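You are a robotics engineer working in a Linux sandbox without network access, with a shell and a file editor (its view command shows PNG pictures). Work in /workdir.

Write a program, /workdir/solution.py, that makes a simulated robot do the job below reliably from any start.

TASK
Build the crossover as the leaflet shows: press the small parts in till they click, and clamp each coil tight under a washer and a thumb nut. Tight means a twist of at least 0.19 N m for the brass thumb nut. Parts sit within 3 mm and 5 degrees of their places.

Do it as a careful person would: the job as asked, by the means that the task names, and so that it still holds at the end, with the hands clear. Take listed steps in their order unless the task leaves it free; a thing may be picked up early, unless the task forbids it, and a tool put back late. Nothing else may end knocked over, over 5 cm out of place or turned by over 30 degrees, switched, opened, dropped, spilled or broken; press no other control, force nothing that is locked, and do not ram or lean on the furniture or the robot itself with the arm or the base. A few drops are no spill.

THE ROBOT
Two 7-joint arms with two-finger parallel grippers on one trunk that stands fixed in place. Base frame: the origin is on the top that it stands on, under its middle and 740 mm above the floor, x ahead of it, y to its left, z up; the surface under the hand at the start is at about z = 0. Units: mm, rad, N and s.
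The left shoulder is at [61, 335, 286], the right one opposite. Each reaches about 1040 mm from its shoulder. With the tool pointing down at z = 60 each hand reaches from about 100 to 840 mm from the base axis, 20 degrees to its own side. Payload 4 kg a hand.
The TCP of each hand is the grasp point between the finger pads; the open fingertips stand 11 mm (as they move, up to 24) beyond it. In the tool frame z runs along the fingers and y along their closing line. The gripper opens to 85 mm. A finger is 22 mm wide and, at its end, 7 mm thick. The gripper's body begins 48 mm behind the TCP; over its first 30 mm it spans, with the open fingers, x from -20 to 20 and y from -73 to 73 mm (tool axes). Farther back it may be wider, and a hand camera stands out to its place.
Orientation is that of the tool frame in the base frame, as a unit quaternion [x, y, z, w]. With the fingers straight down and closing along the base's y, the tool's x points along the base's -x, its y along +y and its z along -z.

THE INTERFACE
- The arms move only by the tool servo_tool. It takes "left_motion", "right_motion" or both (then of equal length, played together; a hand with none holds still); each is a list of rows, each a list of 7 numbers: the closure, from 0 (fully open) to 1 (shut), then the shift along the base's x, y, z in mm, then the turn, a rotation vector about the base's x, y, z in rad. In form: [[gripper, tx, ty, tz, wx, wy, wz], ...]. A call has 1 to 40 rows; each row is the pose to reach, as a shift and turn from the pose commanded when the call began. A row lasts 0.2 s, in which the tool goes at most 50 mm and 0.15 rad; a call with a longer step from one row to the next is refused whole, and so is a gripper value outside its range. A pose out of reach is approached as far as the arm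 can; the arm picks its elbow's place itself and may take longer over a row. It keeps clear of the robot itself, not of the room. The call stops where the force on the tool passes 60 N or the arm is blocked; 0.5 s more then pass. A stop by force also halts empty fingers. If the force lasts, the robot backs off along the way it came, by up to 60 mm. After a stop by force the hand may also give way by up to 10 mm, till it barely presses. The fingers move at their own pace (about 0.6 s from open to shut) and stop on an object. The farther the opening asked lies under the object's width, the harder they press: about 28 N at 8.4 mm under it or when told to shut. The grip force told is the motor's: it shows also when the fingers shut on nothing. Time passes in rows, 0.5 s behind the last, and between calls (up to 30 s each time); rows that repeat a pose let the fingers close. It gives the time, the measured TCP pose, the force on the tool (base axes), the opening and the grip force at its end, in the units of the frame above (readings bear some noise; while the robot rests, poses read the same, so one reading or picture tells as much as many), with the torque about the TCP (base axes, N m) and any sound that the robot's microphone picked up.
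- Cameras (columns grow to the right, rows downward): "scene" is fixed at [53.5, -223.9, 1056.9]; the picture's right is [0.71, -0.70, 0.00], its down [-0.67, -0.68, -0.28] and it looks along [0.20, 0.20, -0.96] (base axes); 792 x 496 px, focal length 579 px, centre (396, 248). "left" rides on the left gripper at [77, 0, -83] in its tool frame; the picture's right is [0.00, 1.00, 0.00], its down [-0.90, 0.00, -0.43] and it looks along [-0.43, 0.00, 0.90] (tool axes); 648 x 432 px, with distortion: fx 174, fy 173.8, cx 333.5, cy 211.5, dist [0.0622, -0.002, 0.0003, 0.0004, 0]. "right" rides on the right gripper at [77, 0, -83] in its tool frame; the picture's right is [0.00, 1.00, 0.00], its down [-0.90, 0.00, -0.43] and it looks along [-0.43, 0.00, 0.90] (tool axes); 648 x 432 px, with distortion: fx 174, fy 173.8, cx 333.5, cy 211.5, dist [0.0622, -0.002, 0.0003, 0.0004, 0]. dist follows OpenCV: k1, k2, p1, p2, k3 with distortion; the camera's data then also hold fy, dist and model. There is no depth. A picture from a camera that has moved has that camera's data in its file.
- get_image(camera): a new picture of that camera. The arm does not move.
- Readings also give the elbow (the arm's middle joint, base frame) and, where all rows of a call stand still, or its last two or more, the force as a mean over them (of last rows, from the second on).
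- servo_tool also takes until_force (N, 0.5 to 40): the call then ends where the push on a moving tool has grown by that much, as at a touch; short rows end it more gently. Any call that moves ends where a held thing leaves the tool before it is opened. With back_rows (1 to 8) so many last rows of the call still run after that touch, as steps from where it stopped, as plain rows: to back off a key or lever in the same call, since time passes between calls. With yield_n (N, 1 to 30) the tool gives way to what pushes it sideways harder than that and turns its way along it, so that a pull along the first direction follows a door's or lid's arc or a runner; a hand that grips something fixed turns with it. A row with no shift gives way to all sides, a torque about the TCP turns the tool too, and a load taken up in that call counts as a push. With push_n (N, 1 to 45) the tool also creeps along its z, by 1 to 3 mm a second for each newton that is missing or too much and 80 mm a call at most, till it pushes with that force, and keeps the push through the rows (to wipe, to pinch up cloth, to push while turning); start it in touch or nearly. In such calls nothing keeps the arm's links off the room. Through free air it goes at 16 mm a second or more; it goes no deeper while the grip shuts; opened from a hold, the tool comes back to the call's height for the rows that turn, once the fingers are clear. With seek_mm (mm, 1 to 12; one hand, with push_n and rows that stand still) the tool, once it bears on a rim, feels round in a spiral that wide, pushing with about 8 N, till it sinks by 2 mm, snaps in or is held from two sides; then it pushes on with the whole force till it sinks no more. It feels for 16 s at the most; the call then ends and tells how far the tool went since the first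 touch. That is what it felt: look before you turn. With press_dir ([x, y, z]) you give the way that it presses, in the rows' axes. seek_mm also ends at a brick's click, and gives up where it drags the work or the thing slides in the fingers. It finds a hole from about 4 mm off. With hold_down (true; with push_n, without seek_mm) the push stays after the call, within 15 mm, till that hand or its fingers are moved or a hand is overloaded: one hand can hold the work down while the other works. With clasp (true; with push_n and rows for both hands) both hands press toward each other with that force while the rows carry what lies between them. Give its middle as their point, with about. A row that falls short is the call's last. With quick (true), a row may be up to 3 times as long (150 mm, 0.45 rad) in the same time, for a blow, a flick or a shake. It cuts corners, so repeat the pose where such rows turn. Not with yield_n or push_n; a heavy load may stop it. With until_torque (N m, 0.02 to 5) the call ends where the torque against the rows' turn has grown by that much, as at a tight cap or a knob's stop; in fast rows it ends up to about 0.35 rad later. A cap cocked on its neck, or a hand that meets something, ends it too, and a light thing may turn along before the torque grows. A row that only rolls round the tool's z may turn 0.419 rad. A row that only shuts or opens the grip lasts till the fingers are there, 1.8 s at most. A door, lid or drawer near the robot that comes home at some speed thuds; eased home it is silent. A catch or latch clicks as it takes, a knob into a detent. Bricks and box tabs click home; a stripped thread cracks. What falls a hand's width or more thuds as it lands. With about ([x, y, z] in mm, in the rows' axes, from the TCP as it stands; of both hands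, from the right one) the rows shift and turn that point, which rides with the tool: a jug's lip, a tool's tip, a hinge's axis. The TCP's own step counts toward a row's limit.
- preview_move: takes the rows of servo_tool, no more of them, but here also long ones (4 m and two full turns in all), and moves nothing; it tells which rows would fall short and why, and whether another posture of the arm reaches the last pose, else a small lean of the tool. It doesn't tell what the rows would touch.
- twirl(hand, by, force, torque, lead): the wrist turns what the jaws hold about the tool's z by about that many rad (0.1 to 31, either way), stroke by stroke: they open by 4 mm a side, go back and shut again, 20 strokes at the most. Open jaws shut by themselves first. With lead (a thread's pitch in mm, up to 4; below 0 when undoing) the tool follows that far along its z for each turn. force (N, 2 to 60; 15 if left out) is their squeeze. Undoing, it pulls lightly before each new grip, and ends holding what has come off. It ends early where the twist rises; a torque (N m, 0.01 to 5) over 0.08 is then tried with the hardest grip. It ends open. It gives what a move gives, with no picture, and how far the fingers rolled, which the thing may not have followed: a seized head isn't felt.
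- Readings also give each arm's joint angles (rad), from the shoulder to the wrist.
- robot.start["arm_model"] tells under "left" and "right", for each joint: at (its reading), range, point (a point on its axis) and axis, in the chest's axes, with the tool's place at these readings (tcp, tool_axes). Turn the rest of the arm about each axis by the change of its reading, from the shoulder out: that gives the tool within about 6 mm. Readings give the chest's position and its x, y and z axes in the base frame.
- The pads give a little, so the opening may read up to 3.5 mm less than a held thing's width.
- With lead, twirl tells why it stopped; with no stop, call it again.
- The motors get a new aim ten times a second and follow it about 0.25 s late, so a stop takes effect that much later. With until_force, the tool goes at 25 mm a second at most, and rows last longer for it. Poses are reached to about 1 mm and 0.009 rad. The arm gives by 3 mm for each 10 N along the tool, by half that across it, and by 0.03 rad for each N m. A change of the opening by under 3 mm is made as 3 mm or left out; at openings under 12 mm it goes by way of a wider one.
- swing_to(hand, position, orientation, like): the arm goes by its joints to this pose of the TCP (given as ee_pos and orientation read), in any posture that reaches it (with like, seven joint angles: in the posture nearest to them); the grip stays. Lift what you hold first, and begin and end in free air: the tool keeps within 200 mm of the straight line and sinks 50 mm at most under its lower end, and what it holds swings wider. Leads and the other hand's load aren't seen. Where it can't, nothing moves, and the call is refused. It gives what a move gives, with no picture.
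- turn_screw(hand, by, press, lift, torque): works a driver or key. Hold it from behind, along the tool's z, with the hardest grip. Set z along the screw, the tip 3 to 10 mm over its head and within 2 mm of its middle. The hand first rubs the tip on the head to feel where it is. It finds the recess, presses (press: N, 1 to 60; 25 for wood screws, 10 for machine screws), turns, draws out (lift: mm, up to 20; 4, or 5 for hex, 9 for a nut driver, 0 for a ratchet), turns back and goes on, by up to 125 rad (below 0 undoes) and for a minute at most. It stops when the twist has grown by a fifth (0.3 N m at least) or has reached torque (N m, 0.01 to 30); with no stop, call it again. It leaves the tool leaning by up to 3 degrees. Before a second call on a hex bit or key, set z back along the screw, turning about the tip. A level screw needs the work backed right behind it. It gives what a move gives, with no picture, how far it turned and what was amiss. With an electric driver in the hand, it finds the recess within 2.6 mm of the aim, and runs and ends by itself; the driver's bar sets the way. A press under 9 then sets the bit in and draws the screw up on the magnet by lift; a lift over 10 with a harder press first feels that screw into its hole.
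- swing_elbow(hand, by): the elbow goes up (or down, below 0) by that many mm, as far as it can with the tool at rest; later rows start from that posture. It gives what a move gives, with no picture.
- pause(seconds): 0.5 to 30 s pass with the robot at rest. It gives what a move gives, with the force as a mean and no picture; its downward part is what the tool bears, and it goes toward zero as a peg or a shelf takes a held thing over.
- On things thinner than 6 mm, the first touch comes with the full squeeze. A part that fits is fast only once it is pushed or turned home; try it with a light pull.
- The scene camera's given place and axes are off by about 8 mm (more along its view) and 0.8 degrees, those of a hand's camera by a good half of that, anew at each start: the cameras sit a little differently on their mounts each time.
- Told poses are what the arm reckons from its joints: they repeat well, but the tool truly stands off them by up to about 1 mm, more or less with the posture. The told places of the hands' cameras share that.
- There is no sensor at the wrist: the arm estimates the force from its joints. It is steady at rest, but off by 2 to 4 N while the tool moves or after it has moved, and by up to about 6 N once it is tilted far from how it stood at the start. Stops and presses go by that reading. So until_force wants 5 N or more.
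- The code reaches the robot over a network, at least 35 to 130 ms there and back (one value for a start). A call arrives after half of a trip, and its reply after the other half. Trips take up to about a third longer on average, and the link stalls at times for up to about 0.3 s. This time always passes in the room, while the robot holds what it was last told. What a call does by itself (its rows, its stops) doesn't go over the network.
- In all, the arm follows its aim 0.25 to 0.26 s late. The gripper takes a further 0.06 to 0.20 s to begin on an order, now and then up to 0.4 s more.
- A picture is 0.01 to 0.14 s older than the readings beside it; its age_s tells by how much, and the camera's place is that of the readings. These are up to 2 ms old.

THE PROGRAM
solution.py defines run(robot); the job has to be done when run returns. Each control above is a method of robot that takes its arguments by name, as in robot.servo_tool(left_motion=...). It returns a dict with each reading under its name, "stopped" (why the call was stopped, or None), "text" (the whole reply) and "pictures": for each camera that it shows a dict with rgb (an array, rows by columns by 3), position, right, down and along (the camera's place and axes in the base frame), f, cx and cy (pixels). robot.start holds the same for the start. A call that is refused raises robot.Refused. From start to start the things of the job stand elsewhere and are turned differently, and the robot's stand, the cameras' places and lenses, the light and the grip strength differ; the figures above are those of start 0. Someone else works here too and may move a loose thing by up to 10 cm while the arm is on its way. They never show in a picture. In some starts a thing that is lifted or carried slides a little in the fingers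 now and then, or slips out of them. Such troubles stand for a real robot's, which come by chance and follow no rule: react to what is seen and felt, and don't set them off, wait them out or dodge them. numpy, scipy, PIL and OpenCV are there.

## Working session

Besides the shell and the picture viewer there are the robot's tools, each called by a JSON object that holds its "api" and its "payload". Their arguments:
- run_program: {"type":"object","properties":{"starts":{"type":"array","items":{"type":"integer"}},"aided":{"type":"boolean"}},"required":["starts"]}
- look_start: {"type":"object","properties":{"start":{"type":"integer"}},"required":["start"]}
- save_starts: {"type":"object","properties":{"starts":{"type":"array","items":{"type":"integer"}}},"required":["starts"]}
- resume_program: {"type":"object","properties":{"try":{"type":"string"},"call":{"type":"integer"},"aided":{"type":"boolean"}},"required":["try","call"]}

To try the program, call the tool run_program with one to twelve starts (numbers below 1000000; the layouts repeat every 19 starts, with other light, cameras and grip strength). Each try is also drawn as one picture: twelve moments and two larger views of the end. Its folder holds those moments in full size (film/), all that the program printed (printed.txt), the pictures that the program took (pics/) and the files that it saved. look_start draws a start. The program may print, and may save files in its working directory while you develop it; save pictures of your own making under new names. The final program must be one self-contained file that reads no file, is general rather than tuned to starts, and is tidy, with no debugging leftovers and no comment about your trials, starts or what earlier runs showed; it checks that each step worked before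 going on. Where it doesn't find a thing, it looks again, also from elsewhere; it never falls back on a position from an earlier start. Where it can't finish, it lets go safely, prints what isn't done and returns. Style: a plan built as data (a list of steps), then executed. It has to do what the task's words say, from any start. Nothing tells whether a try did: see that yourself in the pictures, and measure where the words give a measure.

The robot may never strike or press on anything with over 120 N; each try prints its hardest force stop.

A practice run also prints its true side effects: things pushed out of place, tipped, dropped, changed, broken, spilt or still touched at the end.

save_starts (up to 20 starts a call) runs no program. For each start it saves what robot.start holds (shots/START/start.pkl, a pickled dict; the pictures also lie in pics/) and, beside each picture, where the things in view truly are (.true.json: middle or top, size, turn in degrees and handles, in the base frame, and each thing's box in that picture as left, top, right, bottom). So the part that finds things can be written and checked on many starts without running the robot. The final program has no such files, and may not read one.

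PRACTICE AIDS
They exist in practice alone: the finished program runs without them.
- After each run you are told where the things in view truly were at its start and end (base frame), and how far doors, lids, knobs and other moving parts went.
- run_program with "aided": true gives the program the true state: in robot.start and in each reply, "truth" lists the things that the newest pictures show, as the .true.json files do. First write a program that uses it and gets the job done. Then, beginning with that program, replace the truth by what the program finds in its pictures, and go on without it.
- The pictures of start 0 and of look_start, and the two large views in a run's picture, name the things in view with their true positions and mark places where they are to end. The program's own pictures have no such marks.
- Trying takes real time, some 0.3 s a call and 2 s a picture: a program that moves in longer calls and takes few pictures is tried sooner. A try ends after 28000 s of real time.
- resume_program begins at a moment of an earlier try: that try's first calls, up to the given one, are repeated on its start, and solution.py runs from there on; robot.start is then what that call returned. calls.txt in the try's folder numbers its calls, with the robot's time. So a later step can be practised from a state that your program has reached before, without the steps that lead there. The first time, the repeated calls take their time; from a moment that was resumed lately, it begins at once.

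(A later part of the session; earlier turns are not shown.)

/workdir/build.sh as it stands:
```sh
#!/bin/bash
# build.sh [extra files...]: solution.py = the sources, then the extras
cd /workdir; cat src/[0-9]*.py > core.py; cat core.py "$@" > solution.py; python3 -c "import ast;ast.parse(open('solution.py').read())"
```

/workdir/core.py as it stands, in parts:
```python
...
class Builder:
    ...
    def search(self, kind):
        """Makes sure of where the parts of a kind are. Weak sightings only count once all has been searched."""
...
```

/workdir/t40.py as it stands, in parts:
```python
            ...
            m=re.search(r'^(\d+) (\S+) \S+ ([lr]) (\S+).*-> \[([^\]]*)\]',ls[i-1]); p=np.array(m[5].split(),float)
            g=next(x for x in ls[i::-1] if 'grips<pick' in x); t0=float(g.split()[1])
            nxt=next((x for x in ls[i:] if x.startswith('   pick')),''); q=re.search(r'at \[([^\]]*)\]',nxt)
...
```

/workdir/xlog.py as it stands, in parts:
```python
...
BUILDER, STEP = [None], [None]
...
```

{"api": "run_program", "payload": {"starts": [70,71,72,73,74,75], "aided": true}}

```text
start 70: the program ran to its end; ended at 5940 s after 2837 calls; force stops 0; side effects: none; picture: runs/033_start70/film.png
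truly, at the start (base frame, mm): large copper coil middle [351.0, 200.0, 13.0], turned -33.0 degrees; nylon clamp washer middle [156.0, 129.0, 4.0], turned 115.0 degrees; small copper coil middle [93.0, 42.0, 10.0], turned -49.0 degrees; nylon clamp washer middle [492.0, 350.0, 4.0], turned 169.0 degrees; brass thumb nut middle [291.0, 322.0, 8.0], turned 94.0 degrees; brass thumb nut middle [421.0, 237.0, 8.0], turned -67.0 degrees; red capacitor middle [362.0, -385.0, 13.0], turned 47.0 degrees; yellow capacitor middle [440.0, -382.0, 10.0], turned -97.0 degrees; blue capacitor middle [480.0, -318.0, 8.0], turned -29.0 degrees; cartridge fuse middle [194.0, -362.0, 6.0], turned -74.0 degrees; ceramic resistor middle [471.0, 84.0, 7.0], turned -82.0 degrees; ceramic resistor middle [133.0, -250.0, 7.0], turned -20.0 degrees; terminal plug middle [210.0, 18.0, 8.0], turned -159.0 degrees; terminal plug middle [135.0, -60.0, 8.0], turned 8.0 degrees; leaflet middle [594.0, 79.0, 133.0], turned -90.0 degrees; spine board middle [340.0, -436.0, 50.0], turned 0.0 degrees
truly, at the end (base frame, mm): large copper coil middle [378.0, 99.0, 25.0], turned -146.0 degrees; nylon clamp washer middle [361.0, 84.0, 44.0], turned 152.0 degrees; small copper coil middle [384.0, -62.0, 22.0], turned 50.0 degrees; nylon clamp washer middle [378.0, 100.0, 48.0], turned 100.0 degrees; brass thumb nut middle [378.0, 100.0, 60.0], turned -6.0 degrees; brass thumb nut middle [384.0, -62.0, 40.0], turned -150.0 degrees; red capacitor middle [398.0, 19.0, 29.0], turned -90.0 degrees; yellow capacitor middle [352.0, 20.0, 26.0], turned 90.0 degrees; blue capacitor middle [311.0, 19.0, 24.0], turned 90.0 degrees; cartridge fuse middle [282.0, -63.0, 22.0], turned 90.0 degrees; ceramic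 resistor middle [319.0, 100.0, 24.0], turned -90.0 degrees; ceramic resistor middle [328.0, -62.0, 24.0], turned 90.0 degrees; terminal plug middle [273.0, 20.0, 26.0], turned -90.0 degrees; terminal plug middle [276.0, 100.0, 26.0], turned -90.0 degrees; deflector board middle [290.0, -544.0, 50.0], turned 0.0 degrees; long divider middle [340.0, -508.0, 50.0], turned 0.0 degrees
3.3 uF: the blue capacitor slipped out of the fingers
6.8 uF: the yellow capacitor slipped out of the fingers
15 uF: the red capacitor slipped out of the fingers
R1: the resistor slipped out of the fingers
R2: the resistor slipped out of the fingers
R2: the resistor doesn't click in
R2: the resistor doesn't click in
2 A: the fuse slipped out of the fingers
IN: the terminal plug slipped out of the fingers
OUT: the terminal plug slipped out of the fingers
left stud: the large coil slipped out of the fingers
left stud: the right hand fell short
left stud: the large coil slipped out of the fingers
right stud: the small coil slipped out of the fingers
left stud: the washer slipped out of the fingers
right stud: no washer is to be seen
right stud: no washer is to be seen
right stud: no washer is to be seen
right stud: no washer is to be seen
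right stud: no washer is to be seen
right stud: there is no safe way to take the washer
FAILED washer right stud the washer could not be fitted
left stud: the thumb nut slipped out of the fingers
left stud: the thumb nut slipped out of the fingers
right stud: the thumb nut slipped out of the fingers
right stud: the fingers didn't get the thumb nut squarely
The crossover is built.
real 5237 s; sim 5939.6

start 71: the program ran to its end; ended at 4852 s after 2169 calls; force stops 0; side effects: none; picture: runs/033_start71/film.png
truly, at the start (base frame, mm): large copper coil middle [203.0, 72.0, 13.0], turned -156.0 degrees; nylon clamp washer middle [210.0, 458.0, 4.0], turned -97.0 degrees; small copper coil middle [532.0, 469.0, 10.0], turned -31.0 degrees; nylon clamp washer middle [305.0, 293.0, 4.0], turned -42.0 degrees; brass thumb nut middle [471.0, 286.0, 8.0], turned 59.0 degrees; brass thumb nut middle [508.0, 395.0, 8.0], turned -81.0 degrees; red capacitor middle [235.0, -16.0, 13.0], turned 74.0 degrees; yellow capacitor middle [406.0, -254.0, 10.0], turned 145.0 degrees; blue capacitor middle [296.0, -145.0, 20.0], turned 87.0 degrees; cartridge fuse middle [457.0, -157.0, 18.0], turned 109.0 degrees; ceramic resistor middle [182.0, -65.0, 7.0], turned 89.0 degrees; ceramic resistor middle [203.0, -177.0, 7.0], turned -102.0 degrees; terminal plug middle [652.0, -192.0, 8.0], turned 95.0 degrees; terminal plug middle [319.0, -265.0, 8.0], turned 7.0 degrees; spine board middle [390.0, -336.0, 50.0], turned 0.0 degrees; end board middle [390.0, -372.0, 50.0], turned 0.0 degrees
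truly, at the end (base frame, mm): large copper coil middle [428.0, 200.0, 25.0], turned 40.0 degrees; nylon clamp washer middle [433.0, 37.0, 16.0], turned -153.0 degrees; small copper coil middle [344.0, 191.0, 44.0], turned -77.0 degrees; nylon clamp washer middle [428.0, 199.0, 42.0], turned 89.0 degrees; brass thumb nut middle [391.0, 220.0, 20.0], turned 39.0 degrees; brass thumb nut middle [508.0, 395.0, 8.0], turned -81.0 degrees; red capacitor middle [448.0, 121.0, 29.0], turned 90.0 degrees; yellow capacitor middle [402.0, 120.0, 26.0], turned -90.0 degrees; blue capacitor middle [361.0, 119.0, 24.0], turned -90.0 degrees; cartridge fuse middle [332.0, 37.0, 22.0], turned 90.0 degrees; ceramic resistor middle [369.0, 200.0, 24.0], turned 90.0 degrees; ceramic resistor middle [378.0, 38.0, 24.0], turned 90.0 degrees; terminal plug middle [323.0, 120.0, 26.0], turned -90.0 degrees; terminal plug middle [325.0, 200.0, 26.0], turned 90.0 degrees; mortised side panel middle [390.0, -670.0, 8.0], turned -90.0 degrees; deflector board middle [340.0, -444.0, 50.0], turned 0.0 degrees
3.3 uF: the blue capacitor slipped out of the fingers
6.8 uF: the yellow capacitor slipped out of the fingers
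15 uF: the red capacitor slipped out of the fingers
15 uF: the right hand fell short
R1: the resistor slipped out of the fingers
R2: the resistor slipped out of the fingers
2 A: the fuse slipped out of the fingers
IN: the terminal plug slipped out of the fingers
OUT: the terminal plug slipped out of the fingers
OUT: the terminal plug doesn't click in
OUT: the terminal plug doesn't click in
left stud: the large coil slipped out of the fingers
right stud: the small coil slipped out of the fingers
right stud: no small coil is to be seen
right stud: no small coil is to be seen
right stud: no small coil is to be seen
right stud: no small coil is to be seen
right stud: no small coil is to be seen
FAILED small coil right stud the small coil could not be fitted
left stud: the washer slipped out of the fingers
right stud: the washer slipped out of the fingers
left stud: the thumb nut slipped out of the fingers
left stud: the fingers met something on the way down to the thumb nut
left stud: the fingers met something on the way down to the thumb nut
left stud: the fingers met something on the way down to the thumb nut
left stud: the fingers met something on the way down to the thumb nut
left stud: the fingers met something on the way down to the thumb nut
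FAILED thumb nut left stud the thumb nut could not be fitted
right stud: the fingers met something on the way down to the thumb nut
right stud: the fingers didn't get the thumb nut squarely
right stud: the fingers met something on the way down to the thumb nut
right stud: the fingers met something on the way down to the thumb nut
right stud: the fingers met something on the way down to the thumb nut
right stud: the fingers met something on the way down to the thumb nut
FAILED thumb nut right stud the thumb nut could not be fitted
The crossover is built.
real 4254 s; sim 4852.2

start 72: the program ran to its end; ended at 4512 s after 2124 calls; force stops 0; side effects: none; picture: runs/033_start72/film.png
truly, at the start (base frame, mm): large copper coil middle [360.0, 285.0, 13.0], turned 71.0 degrees; nylon clamp washer middle [211.0, 252.0, 4.0], turned 127.0 degrees; small copper coil middle [333.0, 454.0, 10.0], turned 3.0 degrees; nylon clamp washer middle [274.0, 115.0, 4.0], turned -8.0 degrees; brass thumb nut middle [495.0, 349.0, 8.0], turned 65.0 degrees; brass thumb nut middle [284.0, 250.0, 8.0], turned -54.0 degrees; red capacitor middle [285.0, -298.0, 20.0], turned 91.0 degrees; yellow capacitor middle [229.0, -234.0, 10.0], turned -17.0 degrees; blue capacitor middle [519.0, -193.0, 8.0], turned 107.0 degrees; cartridge fuse middle [463.0, -267.0, 18.0], turned 10.0 degrees; ceramic resistor middle [482.0, -104.0, 7.0], turned 171.0 degrees; ceramic resistor middle [225.0, -9.0, 7.0], turned -169.0 degrees; terminal plug middle [593.0, -287.0, 8.0], turned 118.0 degrees; terminal plug middle [143.0, -127.0, 8.0], turned -158.0 degrees; spine board middle [390.0, -386.0, 50.0], turned 0.0 degrees; leaflet middle [639.0, 86.0, 133.0], turned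 -89.0 degrees
truly, at the end (base frame, mm): large copper coil middle [429.0, 149.0, 25.0], turned 10.0 degrees; nylon clamp washer middle [428.0, 150.0, 42.0], turned 173.0 degrees; small copper coil middle [433.0, -12.0, 22.0], turned -131.0 degrees; nylon clamp washer middle [434.0, -12.0, 36.0], turned -23.0 degrees; brass thumb nut middle [434.0, -12.0, 53.0], turned 4.0 degrees; brass thumb nut middle [428.0, 150.0, 59.0], turned 92.0 degrees; red capacitor middle [448.0, 71.0, 29.0], turned -90.0 degrees; yellow capacitor middle [402.0, 70.0, 26.0], turned -90.0 degrees; blue capacitor middle [361.0, 71.0, 24.0], turned 90.0 degrees; cartridge fuse middle [332.0, -13.0, 22.0], turned 90.0 degrees; ceramic resistor middle [378.0, -12.0, 24.0], turned -90.0 degrees; ceramic resistor middle [369.0, 150.0, 24.0], turned 90.0 degrees; terminal plug middle [593.0, -287.0, 8.0], turned 118.0 degrees; terminal plug middle [323.0, 70.0, 26.0], turned -90.0 degrees; deflector board middle [340.0, -494.0, 50.0], turned 0.0 degrees; mortised side panel middle [390.0, -720.0, 8.0], turned -90.0 degrees
3.3 uF: the blue capacitor slipped out of the fingers
6.8 uF: the yellow capacitor slipped out of the fingers
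15 uF: the red capacitor slipped out of the fingers
R1: the resistor slipped out of the fingers
R1: the resistor doesn't click in
R2: the resistor slipped out of the fingers
2 A: the fuse slipped out of the fingers
IN: the terminal plug slipped out of the fingers
IN: the fingers didn't get the terminal plug squarely
IN: the fingers didn't get the terminal plug squarely
IN: the fingers didn't get the terminal plug squarely
IN: the fingers didn't get the terminal plug squarely
IN: the fingers didn't get the terminal plug squarely
FAILED terminal plug IN the terminal plug could not be fitted
OUT: the terminal plug slipped out of the fingers
OUT: the terminal plug doesn't click in
left stud: the large coil slipped out of the fingers
left stud: the left hand stopped: stopped in row 4 (left hand): the held thing left the tool; the commanded pose is now the measured one
left stud: the large coil slipped out of the fingers
right stud: the small coil slipped out of the fingers
left stud: the washer slipped out of the fingers
left stud: the fingers didn't get the washer squarely
left stud: the fingers didn't get the washer squarely
right stud: the washer slipped out of the fingers
left stud: the thumb nut slipped out of the fingers
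right stud: the thumb nut slipped out of the fingers
The crossover is built.
real 4054 s; sim 4511.9

start 73: the program ran to its end; ended at 6287 s after 2888 calls; force stops 0; side effects: none; picture: runs/033_start73/film.png
truly, at the start (base frame, mm): large copper coil middle [409.0, 328.0, 13.0], turned 80.0 degrees; nylon clamp washer middle [270.0, 250.0, 4.0], turned -131.0 degrees; small copper coil middle [360.0, 149.0, 10.0], turned -18.0 degrees; nylon clamp washer middle [172.0, 79.0, 4.0], turned -57.0 degrees; brass thumb nut middle [153.0, 133.0, 8.0], turned -38.0 degrees; brass thumb nut middle [126.0, 265.0, 8.0], turned -156.0 degrees; red capacitor middle [195.0, -239.0, 13.0], turned -70.0 degrees; yellow capacitor middle [353.0, -414.0, 10.0], turned 113.0 degrees; blue capacitor middle [466.0, -400.0, 8.0], turned -120.0 degrees; cartridge fuse middle [290.0, -345.0, 18.0], turned -155.0 degrees; ceramic resistor middle [106.0, -62.0, 7.0], turned -109.0 degrees; ceramic resistor middle [513.0, -318.0, 7.0], turned -17.0 degrees; terminal plug middle [216.0, -79.0, 8.0], turned -135.0 degrees; terminal plug middle [297.0, -204.0, 8.0], turned 12.0 degrees; leaflet middle [591.0, -2.0, 133.0], turned -89.0 degrees; spine board middle [340.0, -486.0, 50.0], turned 0.0 degrees
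truly, at the end (base frame, mm): large copper coil middle [377.0, 50.0, 25.0], turned -145.0 degrees; nylon clamp washer middle [384.0, -112.0, 36.0], turned -63.0 degrees; small copper coil middle [383.0, -112.0, 22.0], turned 176.0 degrees; nylon clamp washer middle [377.0, 50.0, 42.0], turned -66.0 degrees; brass thumb nut middle [384.0, -112.0, 53.0], turned -112.0 degrees; brass thumb nut middle [378.0, 50.0, 59.0], turned -90.0 degrees; red capacitor middle [398.0, -29.0, 29.0], turned 90.0 degrees; yellow capacitor middle [352.0, -30.0, 26.0], turned -90.0 degrees; blue capacitor middle [311.0, -30.0, 24.0], turned -90.0 degrees; cartridge fuse middle [282.0, -113.0, 22.0], turned -90.0 degrees; ceramic resistor middle [319.0, 50.0, 24.0], turned 90.0 degrees; ceramic resistor middle [382.0, -191.0, 7.0], turned -62.0 degrees; terminal plug middle [276.0, 50.0, 26.0], turned -90.0 degrees; terminal plug middle [273.0, -30.0, 26.0], turned -90.0 degrees; deflector board middle [290.0, -594.0, 50.0], turned 0.0 degrees; tall thumb nut middle [399.0, 782.0, 79.0], turned -90.0 degrees
3.3 uF: the blue capacitor slipped out of the fingers
6.8 uF: the yellow capacitor slipped out of the fingers
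15 uF: the red capacitor slipped out of the fingers
15 uF: the red capacitor slipped out of the fingers
R1: the resistor slipped out of the fingers
R2: the resistor slipped out of the fingers
R2: the fingers didn't get the resistor squarely
R2: no resistor is to be seen
R2: no resistor is to be seen
R2: no resistor is to be seen
R2: no resistor is to be seen
FAILED resistor R2 the resistor could not be fitted
2 A: the fuse slipped out of the fingers
IN: the terminal plug slipped out of the fingers
OUT: the terminal plug slipped out of the fingers
OUT: the fingers didn't get the terminal plug squarely
OUT: the fingers didn't get the terminal plug squarely
OUT: the fingers didn't get the terminal plug squarely
left stud: the large coil slipped out of the fingers
right stud: the small coil slipped out of the fingers
left stud: the washer slipped out of the fingers
right stud: the washer slipped out of the fingers
left stud: the thumb nut slipped out of the fingers
right stud: the thumb nut slipped out of the fingers
right stud: the fingers didn't get the thumb nut squarely
The crossover is built.
real 5849 s; sim 6286.7

start 74: the program ran to its end; ended at 11270 s after 5034 calls; force stops 0; side effects: none; picture: runs/033_start74/film.png
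truly, at the start (base frame, mm): large copper coil middle [474.0, 301.0, 13.0], turned -67.0 degrees; nylon clamp washer middle [320.0, 453.0, 4.0], turned 99.0 degrees; small copper coil middle [423.0, 392.0, 10.0], turned -94.0 degrees; nylon clamp washer middle [277.0, 240.0, 4.0], turned -30.0 degrees; brass thumb nut middle [266.0, 409.0, 8.0], turned -14.0 degrees; brass thumb nut middle [157.0, 147.0, 8.0], turned 79.0 degrees; red capacitor middle [200.0, -281.0, 13.0], turned 57.0 degrees; yellow capacitor middle [225.0, 74.0, 10.0], turned -78.0 degrees; blue capacitor middle [320.0, -130.0, 20.0], turned -129.0 degrees; cartridge fuse middle [167.0, -151.0, 6.0], turned 62.0 degrees; ceramic resistor middle [411.0, -100.0, 7.0], turned -9.0 degrees; ceramic resistor middle [383.0, -316.0, 7.0], turned 148.0 degrees; terminal plug middle [546.0, -273.0, 8.0], turned -82.0 degrees; terminal plug middle [169.0, -73.0, 8.0], turned -49.0 degrees; leaflet middle [578.0, 4.0, 133.0], turned -86.0 degrees; crossover board middle [340.0, 70.0, 27.0], turned -90.0 degrees
truly, at the end (base frame, mm): large copper coil middle [378.0, 150.0, 25.0], turned -105.0 degrees; nylon clamp washer middle [383.0, -12.0, 36.0], turned 163.0 degrees; small copper coil middle [385.0, -12.0, 22.0], turned 149.0 degrees; nylon clamp washer middle [378.0, 150.0, 42.0], turned 70.0 degrees; brass thumb nut middle [384.0, -12.0, 53.0], turned -148.0 degrees; brass thumb nut middle [378.0, 150.0, 59.0], turned -106.0 degrees; red capacitor middle [398.0, 70.0, 29.0], turned -90.0 degrees; yellow capacitor middle [58.0, 22.0, 10.0], turned -98.0 degrees; blue capacitor middle [311.0, 70.0, 24.0], turned -90.0 degrees; cartridge fuse middle [104.0, 386.0, 6.0], turned -140.0 degrees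; ceramic resistor middle [356.0, 276.0, 11.0], turned 118.0 degrees; ceramic resistor middle [319.0, 150.0, 24.0], turned -90.0 degrees; terminal plug middle [276.0, 150.0, 26.0], turned -90.0 degrees; terminal plug middle [273.0, 70.0, 26.0], turned -90.0 degrees; deflector board middle [290.0, -494.0, 50.0], turned 0.0 degrees; beech brace post middle [410.0, -494.0, 50.0], turned 90.0 degrees
3.3 uF: the blue capacitor slipped out of the fingers
6.8 uF: the yellow capacitor slipped out of the fingers
6.8 uF: there is no safe way to take the yellow capacitor
6.8 uF: there is no safe way to take the yellow capacitor
6.8 uF: there is no safe way to take the yellow capacitor
6.8 uF: there is no safe way to take the yellow capacitor
6.8 uF: there is no safe way to take the yellow capacitor
FAILED yellow capacitor 6.8 uF the yellow capacitor could not be fitted
15 uF: the red capacitor slipped out of the fingers
R1: the resistor slipped out of the fingers
R2: the resistor slipped out of the fingers
R2: no resistor is to be seen
R2: no resistor is to be seen
R2: no resistor is to be seen
R2: no resistor is to be seen
R2: no resistor is to be seen
FAILED resistor R2 the resistor could not be fitted
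2 A: the fuse slipped out of the fingers
2 A: the left hand fell short
2 A: the left hand fell short
2 A: the left hand fell short
2 A: the left hand fell short
2 A: the left hand fell short
FAILED fuse 2 A the fuse could not be fitted
IN: the terminal plug slipped out of the fingers
IN: the terminal plug doesn't click in
IN: the terminal plug doesn't click in
OUT: the terminal plug slipped out of the fingers
left stud: the large coil slipped out of the fingers
left stud: the fingers didn't get the large coil squarely
left stud: the fingers didn't get the large coil squarely
right stud: the small coil slipped out of the fingers
left stud: the washer slipped out of the fingers
right stud: the washer slipped out of the fingers
left stud: the thumb nut slipped out of the fingers
right stud: the thumb nut slipped out of the fingers
The crossover is built.
real 9568 s; sim 11269.7

start 75: the program ran to its end; ended at 12303 s after 5671 calls; force stops 1, the hardest at 60 N; side effects: xo red on the floor; xo fuse on the floor; picture: runs/033_start75/film.png
truly, at the start (base frame, mm): large copper coil middle [534.0, 337.0, 13.0], turned -177.0 degrees; nylon clamp washer middle [369.0, 240.0, 4.0], turned -98.0 degrees; small copper coil middle [287.0, 200.0, 10.0], turned 139.0 degrees; nylon clamp washer middle [432.0, 310.0, 4.0], turned -119.0 degrees; brass thumb nut middle [203.0, -35.0, 8.0], turned -79.0 degrees; brass thumb nut middle [402.0, 191.0, 8.0], turned -34.0 degrees; red capacitor middle [444.0, -262.0, 25.0], turned -154.0 degrees; yellow capacitor middle [367.0, -363.0, 10.0], turned 171.0 degrees; blue capacitor middle [563.0, -326.0, 8.0], turned -158.0 degrees; cartridge fuse middle [219.0, -79.0, 6.0], turned -3.0 degrees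; ceramic resistor middle [110.0, -155.0, 7.0], turned 23.0 degrees; ceramic resistor middle [199.0, -174.0, 7.0], turned 106.0 degrees; terminal plug middle [569.0, -382.0, 8.0], turned -173.0 degrees; terminal plug middle [558.0, -240.0, 8.0], turned 139.0 degrees; leaflet middle [617.0, 14.0, 133.0], turned -85.0 degrees; crossover board middle [390.0, 20.0, 27.0], turned -90.0 degrees
truly, at the end (base frame, mm): large copper coil middle [428.0, 99.0, 25.0], turned 81.0 degrees; nylon clamp washer middle [427.0, 99.0, 42.0], turned 147.0 degrees; small copper coil middle [381.0, 106.0, 43.0], turned 132.0 degrees; nylon clamp washer middle [434.0, -63.0, 16.0], turned 93.0 degrees; brass thumb nut middle [427.0, 100.0, 59.0], turned 4.0 degrees; brass thumb nut middle [434.0, -62.0, 53.0], turned 90.0 degrees; yellow capacitor middle [402.0, 20.0, 26.0], turned 90.0 degrees; blue capacitor middle [361.0, 21.0, 24.0], turned -90.0 degrees; cartridge fuse middle [-135.0, 135.0, -734.0], turned 157.0 degrees; ceramic resistor middle [369.0, 100.0, 24.0], turned -90.0 degrees; ceramic resistor middle [220.0, 56.0, 7.0], turned 0.0 degrees; terminal plug middle [325.0, 100.0, 26.0], turned -90.0 degrees; terminal plug middle [323.0, 20.0, 26.0], turned 90.0 degrees; deflector board middle [340.0, -544.0, 50.0], turned 0.0 degrees; long divider middle [390.0, -508.0, 50.0], turned 0.0 degrees; beech brace post middle [460.0, -544.0, 50.0], turned 90.0 degrees
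3.3 uF: the blue capacitor slipped out of the fingers
6.8 uF: the yellow capacitor slipped out of the fingers
6.8 uF: the fingers didn't get the yellow capacitor squarely
6.8 uF: the fingers didn't get the yellow capacitor squarely
6.8 uF: the fingers didn't get the yellow capacitor squarely
6.8 uF: the fingers didn't get the yellow capacitor squarely
15 uF: the red capacitor slipped out of the fingers
15 uF: no red capacitor is to be seen
15 uF: no red capacitor is to be seen
15 uF: no red capacitor is to be seen
15 uF: no red capacitor is to be seen
15 uF: no red capacitor is to be seen
FAILED red capacitor 15 uF the red capacitor could not be fitted
R1: the resistor slipped out of the fingers
R2: the resistor slipped out of the fingers
R2: no resistor is to be seen
R2: no resistor is to be seen
R2: no resistor is to be seen
R2: no resistor is to be seen
R2: no resistor is to be seen
FAILED resistor R2 the resistor could not be fitted
2 A: the fuse slipped out of the fingers
2 A: no fuse is to be seen
2 A: no fuse is to be seen
2 A: no fuse is to be seen
2 A: no fuse is to be seen
2 A: no fuse is to be seen
FAILED fuse 2 A the fuse could not be fitted
IN: the terminal plug slipped out of the fingers
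OUT: the terminal plug slipped out of the fingers
OUT: the fingers didn't get the terminal plug squarely
OUT: the fingers didn't get the terminal plug squarely
OUT: the fingers didn't get the terminal plug squarely
OUT: the terminal plug slipped out of the fingers
left stud: the large coil slipped out of the fingers
left stud: the large coil slipped out of the fingers
right stud: the small coil slipped out of the fingers
right stud: no small coil is to be seen
right stud: no small coil is to be seen
right stud: no small coil is to be seen
right stud: no small coil is to be seen
right stud: no small coil is to be seen
FAILED small coil right stud the small coil could not be fitted
left stud: the washer slipped out of the fingers
right stud: the washer slipped out of the fingers
left stud: the thumb nut slipped out of the fingers
right stud: the thumb nut slipped out of the fingers
The crossover is built.
real 10690 s; sim 12303.2
```

```bash
cd /workdir && ./build.sh && cat > t56.py <<'EOF'
"""t56.py RUN STEP: the notes of a step, short"""
import re,sys
for a in sys.argv[2:]:
    s,i=a.split(':'); txt=open(f'runs/{sys.argv[1]}_start{s}/trace.txt').read()
    blk=next(b for b in re.split(r'\n(?=-- )',txt)[1:] if b.startswith(f'-- {i} ')); out=[]; call=0
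    for l in blk.split('\n'):
        m=re.match(r'(\d+) ',l)
        if m:
            call=m[1]
            if 'grips<pick' in l: out.append('      grip w '+re.search(r' w (\S+)',l)[1]+' '+re.search(r'-> (\[.*?\])',l)[1])
        elif 'UPDATE' not in l and 'GOAL' not in l and not re.search(r'LEADS .* \[\] ',l): out.append(f'{call} '+re.sub(r'\s+',' ',l.replace('.0,',',').replace('.0]',']'))[:150])
    print(s,*out[:int(__import__('os').environ.get('N',16))],sep='\n')
EOF
N=14 python3 t56.py 033 70:11 71:9 71:12 72:6 73:4
```

```text
70
0 -- 11 washer t=3015 view 327 call 1471
1491  LEADS washer [[-53, -77, 36]] 2s
1504  INSPECT washer 5 0.30 awk [-48. -80. 25.] [-1. -0. 0.] true[78.4 69.8 -8.2] tilt 0 1s
1513  LEADS washer [[-57, 18, 44], [20, 29, 20], [-10, 36, 38], [-14, 36, 45]] 2s
1523  INSPECT washer 5 0.00 awk [-65. 22. 43.] [ 0.6 -0. 0.8] true[ 0.2 -0.4 1.3] tilt 0 1s
1533  INSPECT washer 5 0.22 awk [ 1. 35. 25.] [ 1. -0. -0.] true[-45.3 -48.2 -20.5] tilt 0 1s
1543  INSPECT washer 5 0.29 awk [-2. 28. 25.] [ 1. -0. 0.] true[-36.7 -49.4 -19.8] tilt 0 1s
1556  LEADS washer [[12, -2, 40], [-36, 10, 39], [76, 12, 47], [65, 11, 15], [75, 16, 43], [410, 343, 53]] 2s
1566  INSPECT washer 5 0.26 awk [ 0. -8. 21.] [-0.9 -0. 0.4] true[ 63. -37.2 -14.1] tilt 0 1s
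1579  INSPECT washer 5 0.28 awk [-54. 18. 25.] [-1. -0. -0.] true[ 12.3 -3.4 -14.8] tilt 0 1s
1592  INSPECT washer 5 0.19 awk [61. -1. 38.] [1. 0. 0.1] true[-84. -96.7 -11.9] tilt 0 1s
1597  INSPECT washer 1 0.47 awk [422. 346. 42.] [-0.9 0. 0.4] true[-580.6 -46.4 -55.8] tilt 0 0s
1608  LEADS washer [[-291, 198, 39]] 1s
1616  INSPECT washer 4 0.18 awk [-291. 200. 57.] [-0.9 0. 0.4] true[175.9 196.9 27.9] tilt 14 1s
71
0 -- 9 small coil t=2328 view 216 call 1109
1110  pick left at [532. 469. 10.] yaw/tilt [-3.14 0. ] w 42 gap 7.0 rank 5.0 rest None
      grip w 42.0 [532.1  469.    28.    -3.14   0.    -0.  ]
1122  DROP small coil [-78. -40. 82.]
1124 TROUBLE the small coil slipped out of the fingers
1210  LEADS small coil [[250, -117, 39]] 1s
1220  INSPECT small coil 5 0.13 [ 227. -107. 32.] [-1. 0. 0.] true[-196.7 -242.9 -32.2] tilt 8 1s
1236  LEADS small coil [[-280, -432, 23]] 1s
1244  INSPECT small coil 3 0.03 [-259. -448. 20.] [-1. -0. 0.] true[403.9 193.6 13.9] tilt 8 1s
1257 TROUBLE no small coil is to be seen
1365 TROUBLE no small coil is to be seen
1473 TROUBLE no small coil is to be seen
1581 TROUBLE no small coil is to be seen
1592  LEADS small coil [[185, -27, 21]] 1s
71
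0 -- 12 thumb nut t=4121 view 453 call 1870
1871  pick left at [470. 285. 8.] yaw/tilt [-4.71 0. ] w 26 gap 7.0 rank 4.9 rest None
      grip w 26.0 [470.8  286.7   28.2    1.58  -0.     0.  ]
1881  DROP thumb nut [-90. 23. 82.]
1883 TROUBLE the thumb nut slipped out of the fingers
1893  LEADS thumb nut [[-106, 3, 19]] 2s
1903  INSPECT thumb nut 5 0.88 awk [-106. 3. 19.] [-0. 0. -1.] true[-0.1 0.3 -0.5] tilt 180 1s
1903  pick right at [392. 226. 20.] yaw/tilt [-3.53 0.6 ] w 26 gap -1.6 rank -7.5 rest [221. -1.]
1916 TROUBLE the fingers met something on the way down to the thumb nut
1930  LEADS thumb nut [[-106, 2, 19]] 1s
1930  INSPECT thumb nut 5 0.94 awk [-106. 2. 19.] [ 0. 0. -1.] true[-0.1 0.6 -0.5] tilt 180 1s
1930  pick left at [392. 226. 20.] yaw/tilt [-3.6 0.6] w 26 gap -1.2 rank -7.2 rest [221. -1.]
1940 TROUBLE the fingers met something on the way down to the thumb nut
1951  LEADS thumb nut [[-106, 3, 19]] 1s
72
0 -- 6 terminal plug t=1219 view 134 call 644
645  pick left at [ 143. -123. 8.] yaw/tilt [-4.38 0. ] w 27 gap 7.0 rank 5.0 rest [ 140. -129.]
      grip w 26.9 [ 142.9  -123.1    25.1     1.94   -0.     -0.  ]
660  pick left at [ 140. -129. 8.] yaw/tilt [-0.52 -0.92] w 27 gap 7.0 rank 4.1 rest None
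      grip w 26.9 [ 150.5  -135.3    24.7    -0.54   -0.92    0.  ]
671  DROP terminal plug [-114. -70. 84.]
673 TROUBLE the terminal plug slipped out of the fingers
684  LEADS terminal plug [[-63, -40, 25]] 3s
694  INSPECT terminal plug 5 0.90 awk [-63. -40. 25.] [-1. 0. -0.] true[-0.5 -0.7 -0.6] tilt 90 2s
694  pick right at [351. 133. 26.] yaw/tilt [0.83 0.6 ] w 26 gap 1.9 rank -5.8 rest [221. 111.]
      grip w 18.5 [338.4  126.    53.8    0.82   0.6    0.  ]
707 TROUBLE the fingers didn't get the terminal plug squarely
721  LEADS terminal plug [[-65, -41, 25]] 3s
721  INSPECT terminal plug 5 0.91 awk [-65. -41. 25.] [-1. 0. 0.] true[-0.5 -0.7 -0.6] tilt 90 1s
73
0 -- 4 resistor t=683 view 83 call 366
367  pick right at [ 511. -322. 6.] yaw/tilt [-3.44 0. ] w 13 gap 7.0 rank 4.9 rest [170. -30.]
      grip w 13.2 [ 510.6  -321.3    25.5     2.84    0.     -0.  ]
385  pick left at [170. -30. 6.] yaw/tilt [-0.52 -0.92] w 48 gap 5.6 rank 3.9 rest None
      grip w 48.0 [180.4  -33.4   23.6   -0.52  -0.92   0.  ]
400  DROP resistor [108. 20. 79.]
402 TROUBLE the resistor slipped out of the fingers
416  LEADS resistor [[170, 40, 13]] 11s
426  INSPECT resistor 5 1.31 awk [170. 40. 12.] [-0.2 0.1 1. ] true[ 1. -5. -3.3] tilt 82 3s
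426  pick left at [ 380. -200. 12.] yaw/tilt [-2.61 0.6 ] w 48 gap 7.0 rank 4.4 rest [170. 10.]
      grip w 0.0 [ 382.7  -192.6    42.     -2.61    0.6     0.24]
438 TROUBLE the fingers didn't get the resistor squarely
451  LEADS resistor [[306, -44, 38]] 8s
461  INSPECT resistor 5 0.00 awk [313. -44. 12.] [ 0.1 -0.1 1. ] true[-161.5 -65.7 -15.7] tilt 90 2s
```

```bash
cd /workdir && ls && wc -l src/* && cat build.sh
```

```text
ba.py
build.sh
cam0.py
cams4.pkl
core.py
dev.py
e1.py
e2.py
e3.py
ed.py
fake.py
fk.sh
lint.py
mkres.py
mont.py
p15.sh
pics
runs
scams.pkl
shots
solution.py
src
src_bak1
src_bak2
src_bak3
src_bak4
start0
t1.py
t10.py
t11.py
t12.py
t13.py
t14.py
t15.py
t16.py
t17.py
t18.py
t19.py
t2.py
t20.py
t21.py
t22.py
t23.py
t24.py
t25.py
t26.py
t27.py
t28.py
t29.py
t3.py
t30.py
t31.py
t32.py
t33.py
t34.py
t35.py
t36.py
t37.py
t38.py
t39.py
t4.py
t40.py
t41.py
t42.py
t43.py
t44.py
t45.py
t46.py
t47.py
t48.py
t49.py
t5.py
t50.py
t51.py
t52.py
t53.py
t54.py
t55.py
t56.py
t6.py
t7.py
t8.py
t9.py
tr.py
v
x1.py
x2.py
x3.py
x4.py
x5.py
x6.py
x7.py
x8.py
xaid.py
xarm.py
xdrop.py
xexp.py
xf.py
xlib.py
xlog.py
xres.py
xspy.py
xstate.py
xtruth.py
   15 src/00_head.py
   64 src/10_job.py
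  225 src/20_geom.py
  117 src/30_arm.py
  194 src/40_vision.py
  179 src/50_hand.py
   87 src/55_world.py
  274 src/57_parts.py
  128 src/58_fallen.py
  333 src/60_plan.py
  418 src/70_build.py
 2034 total
#!/bin/bash
# build.sh [extra files...]: solution.py = the sources, then the extras
cd /workdir; cat src/[0-9]*.py > core.py; cat core.py "$@" > solution.py; python3 -c "import ast;ast.parse(open('solution.py').read())"
```

```bash
cd /workdir && cat src/00_head* src/10_job* src/20_geom*
```

```text
"""Builds the loudspeaker crossover that the leaflet shows.

The hand cameras find the board, calibrate themselves on its print and find the loose parts.
Every path is tried on a model of the arm and the bench before it is driven. Units: mm, rad, N.
"""
import functools
import itertools
from collections import Counter, namedtuple

import cv2
import numpy as np
from scipy.optimize import least_squares, linear_sum_assignment
from scipy.spatial.distance import cdist
from scipy.spatial.transform import Rotation

# ---------------------------------------------------------------- the job

# A part's own frame: x along it, z up as it sits on the board, the origin in its body's middle.
# grip is how far the fingertips stay above its underside, entry the height over its seat under which it can only be
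# in its fitting, and pitch the spacing of its pins.
Kind = namedtuple("Kind", "name shape size colour grip entry pitch")
BLUE = Kind("blue capacitor", "tube", (30, 16, 16), "blue", 5, 7.4, 0)
YELLOW = Kind("yellow capacitor", "tube", (38, 20, 20), "yellow", 7, 7.4, 0)
RED = Kind("red capacitor", "tube", (46, 26, 26), "red", 9, 9, 0)
FUSE = Kind("fuse", "tube", (38, 12, 12), "white", 3, 5.7, 0)
RESISTOR = Kind("resistor", "block", (48, 13, 13), "white", 1.8, 4.5, 36)
PLUG = Kind("terminal plug", "block", (27, 15, 18), "green", 1.8, 4.5, 14)
LARGE_COIL = Kind("large coil", "disc", (54, 54, 26), "coil", 9, 7.3, 0)
SMALL_COIL = Kind("small coil", "disc", (42, 42, 20), "coil", 6, 7.3, 0)
WASHER = Kind("washer", "disc", (28, 28, 8), "white", 1.8, 7.3, 0)
NUT = Kind("thumb nut", "disc", (26, 26, 15), "brass", 4, 7.3, 0)
PIN_LENGTH = 8
HOLE_RADIUS = 3.8
NUT_HUB = 6
FUSE_CAP = 8
THREAD_PITCH = 1.0
NUT_TORQUE = 0.3

# The leaflet's steps. A seat is the middle of the fitted part in the board's frame: x to the
# right as the print reads, y away from the reader, z above the bench.
Step = namedtuple("Step", "action kind fitting seat")
PLAN = [
    Step("press_in", BLUE, "3.3 uF", (0, -29, 24)),
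    Step("press_in", YELLOW, "6.8 uF", (0, 12, 26)),
    Step("press_in", RED, "15 uF", (0, 58, 29)),
    Step("press_in", RESISTOR, "R1", (-80, -21, 27.5)),
    Step("press_in", RESISTOR, "R2", (82, -12, 27.5)),
    Step("press_in", FUSE, "2 A", (82, -58, 22)),
    Step("press_in", PLUG, "IN", (-80, -64, 30)),
    Step("press_in", PLUG, "OUT", (0, -67, 30)),
    Step("slide_on", LARGE_COIL, "left stud", (-80, 38, 25)),
    Step("slide_on", SMALL_COIL, "right stud", (82, 44, 22)),
    Step("slide_on", WASHER, "left stud", (-80, 38, 42)),
    Step("slide_on", WASHER, "right stud", (82, 44, 36)),
    Step("screw_on", NUT, "left stud", (-80, 38, 53.5)),
    Step("screw_on", NUT, "right stud", (82, 44, 47.5)),
]

# The board's drawing, and the fixed things of its bench, in the board's frame.
BOARD_TOP = 12
BOARD_HALF = (124.3, 84.3)
PRINTED_RINGS = [(-79.3, 37.45, 28.3), (81.35, 43.5, 22.4)]
FITTING_TOPS = {"3.3 uF": 27, "6.8 uF": 28, "15 uF": 31, "2 A": 27, "R1": 21, "R2": 21, "IN": 21, "OUT": 21,
                "left stud": 53, "right stud": 47}
PLATE = (190, 350, -115, 115, 12)
BENCH_BOXES = [  # x from, x to, y from, y to, top
    (-125, 125, -85, 85, BOARD_TOP),
    (-140, -92, -100, -54, 9), (92, 140, -100, -54, 9),
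    (-140, -92, 54, 100, 9), (92, 140, 54, 100, 9),
    PLATE,
    (434, 586, -140, 140, 12), (449, 600, -135, 135, 96),  # the next job's rack and its boards
    (575, 1500, 145, 400, 280), (620, 1500, -130, 145, 40),
    (-720, -540, -100, 400, 60), (-1500, -720, -100, 400, 280),  # the next bench's tray and tools
    (-3000, 3000, 350, 1000, 3000),  # the wall
]
WORK_AREA = (-540, 590, -520, 345)
LEAFLET_PROFILE = [(-96.5, 0), (38, 265), (66, 265), (96.5, 0)]
LEAFLET_HALF = 210

# ---------------------------------------------------------------- geometry

UP = np.array([0.0, 0.0, 1.0])
FINGERS_DOWN = np.diag([-1.0, 1.0, -1.0])


def spin(axis, angle):
    """The rotation matrix for a turn about a unit axis."""
    return cv2.Rodrigues(np.multiply(axis, float(angle)))[0]


def frame(position, rotation=np.eye(3)):
    result = np.eye(4)
    result[:3, :3], result[:3, 3] = rotation, position
    return result


def level_frame(x, y, z, yaw):
    return frame((x, y, z), spin(UP, yaw))


def nudge(change):
    """A frame from a shift and a rotation vector."""
    return frame(change[:3], cv2.Rodrigues(np.array(change[3:6], float))[0])


def apply(transform, points):
    return np.asarray(points, float) @ transform[:3, :3].T + transform[:3, 3]


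def inverse(transform):
    return np.linalg.inv(transform)


def turn_between(start, end):
    return cv2.Rodrigues(end @ start.T)[0].ravel()


def wrap(angle):
    return (angle + np.pi) % (2 * np.pi) - np.pi


def levelled(place):
    """A frame turned by as little as brings one of its axes upright."""
    up = place[2, :3]
    axis = np.sign(up) * (np.arange(3) == np.abs(up).argmax())
    return place @ frame((0, 0, 0), Rotation.align_vectors(up, axis)[0].as_matrix())


def unit(vector):
    return vector / np.linalg.norm(vector, axis=-1, keepdims=True)


def ramp(values, zero, one):
    return np.clip((values - zero) / (one - zero), 0, 1)


def heading(vector):
    return np.arctan2(vector[1], vector[0])


def level(angle):
    return np.array([np.cos(angle), np.sin(angle), 0.0])


def tool_frame(pose):
    """A tool pose is [x, y, z, yaw, tilt, roll]; a positive tilt leans the hand to its camera's side."""
    turn = spin(UP, pose[3]) @ spin((1, 0, 0), pose[5]) @ spin((0, -1, 0), pose[4])
    return frame(pose[:3], turn @ FINGERS_DOWN)


def tool_pose(transform):
    yaw, roll, pitch = Rotation.from_matrix(transform[:3, :3] @ FINGERS_DOWN).as_euler("ZXY")
    return np.r_[transform[:3, 3], yaw, -pitch, roll]


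def at_height(pose, z):
    return np.r_[pose[:2], z, pose[3:]]


def raised(pose, by):
    return at_height(pose, pose[2] + by)


def backed(pose, by):
    return np.r_[pose[:3] - by * tool_frame(pose)[:3, 2], pose[3:]]


def facing_like(pose, other):
    """The same pose, with its yaw told within half a turn of the other's."""
    return np.r_[pose[:3], other[3] + wrap(pose[3] - other[3]), pose[4:]]


def between(waypoints, step=22.0, turn=0.13):
    """Closely spaced poses along the waypoints, without the first."""
    poses = []
    for start, end in zip(waypoints, waypoints[1:]):
        change = end - start
        count = np.ceil(max(np.linalg.norm(change[:3]) / step, np.linalg.norm(change[3:]) / turn, 1))
        poses += [start + change * f for f in np.arange(1, count + 1) / count]
    return poses


def grid(*axes):
    return np.array(list(itertools.product(*axes)), float)


def ring(radius, z, count=32):
    angles = np.arange(count) * 2 * np.pi / count
    return np.c_[radius * np.cos(angles), radius * np.sin(angles), np.full(count, z)]


@functools.cache
def body_points(kind):
    """The corners of a part's body, in its own frame."""
    half = np.array(kind.size) / 2
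    if kind.shape == "block":
        return grid(*[(-h, h) for h in half])
    if kind.shape == "disc":
        return np.vstack([ring(half[0], z, 48) for z in (-half[2], half[2])])
    return np.vstack([ring(half[1], x, 24) for x in (-half[0], half[0])])[:, ::-1]


@functools.cache
def symmetries(kind):
    """The turns after which a part is the same again."""
    if kind.shape == "disc":
        flips = (0,) if kind == NUT else (0, 2)
        turns = grid(flips, np.arange(16) / 4)
    else:
        turns = grid(np.arange(8) / 2 if kind.shape == "tube" else [0], (0, 2))
    return [frame((0, 0, 0), spin(UP, b) @ spin((1, 0, 0), a)) for a, b in turns * np.pi / 2]


def round_axis(kind):
    return {"tube": np.array([1.0, 0, 0]), "disc": UP, "block": np.zeros(3)}[kind.shape]


def lying_turn(kind):
    """How a part usually lies on the bench."""
    return spin((1, 0, 0), np.pi / 2) if kind.pitch else np.eye(3)


def underside(kind, place):
    return apply(place, body_points(kind))[:, 2].min()


def pin_points(kind, out=PIN_LENGTH):
    return grid((-kind.pitch / 2, kind.pitch / 2), [0], [-kind.size[2] / 2 - out])


def outer_points(kind):
    return np.vstack([body_points(kind), pin_points(kind)]) if kind.pitch else body_points(kind)


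# A solid is convex: rows [normal, offset], each at most the distance to it.

def solid_round(points, normals):
    normals = unit(np.asarray(normals, float))
    return np.c_[normals, -(np.asarray(points) @ normals.T).max(axis=0)]


def moved_solid(solid, transform):
    return solid @ inverse(transform)


ALL_ROUND = np.array([n for n in grid(*[(-1, 0, 1)] * 3) if n.any()])


def box_solid(x0, x1, y0, y1, top, bottom=-50):
    return solid_round(grid((x0, x1), (y0, y1), (bottom, top)), ALL_ROUND)


def column_solid(x, y, radius, top):
    points = np.vstack([ring(radius, z) for z in (-50, top)]) + (x, y, 0)
    return solid_round(points, np.vstack([ring(1, 0, 16), ring(1, 1, 8), [UP]]))


class Obstacles:
    """Solids, and the balls of the other arm. A ball is a row [x, y, z, radius]."""
    FAR = 60.0

    def __init__(self, solids, balls=None):
        self.planes, self.balls = np.vstack(solids), balls
        self.counts = np.array([len(solid) for solid in solids])
        self.starts = np.cumsum(self.counts) - self.counts

    def clearance(self, balls):
        """The smallest gap to these balls, up to FAR."""
        middles, radii, normals = balls[:, :3], balls[:, 3:], self.planes[:, :3]
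        low, high = (middles - radii).min(axis=0), (middles + radii).max(axis=0)
        bounds = (normals @ (high + low) - np.abs(normals) @ (high - low)) / 2 + self.planes[:, 3]
        near = np.maximum.reduceat(bounds, self.starts) < self.FAR
        gap = self.FAR
        if near.any():
            planes, counts = self.planes[np.repeat(near, self.counts)], self.counts[near]
            sides = middles @ planes[:, :3].T + planes[:, 3]
            gap = min(gap, (np.maximum.reduceat(sides, np.cumsum(counts) - counts, axis=1) - radii).min())
        if self.balls is not None:
            gap = min(gap, (cdist(middles, self.balls[:, :3]) - radii - self.balls[:, 3]).min())
        return gap

    def in_sight(self, eye, points):
        """For each point, whether no solid stands between it and the eye."""
        if len(points) > 400:
            return np.concatenate([self.in_sight(eye, half) for half in np.array_split(points, 2)])
        start, end = self.planes @ np.r_[eye, 1], points @ self.planes[:, :3].T + self.planes[:, 3]
        share = start / (start - end + 1e-9)
        enters = np.maximum.reduceat(np.where(start > 0, np.where(end < 0, share, 2), 0), self.starts, axis=1)
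        leaves = np.minimum.reduceat(np.where((start <= 0) & (end > 0), share, 1), self.starts, axis=1)
        return (enters >= leaves).all(axis=1)


def with_radius(points, radius):
    return np.c_[points, np.full(len(points), radius)]


def moved_balls(balls, transform):
    return np.c_[apply(transform, balls[:, :3]), balls[:, 3]]


def lowest_point(balls, pose):
    """The height of the lowest of some balls in the tool frame, at a pose of the tool."""
    return (apply(tool_frame(pose), balls[:, :3])[:, 2] - balls[:, 3]).min()
```

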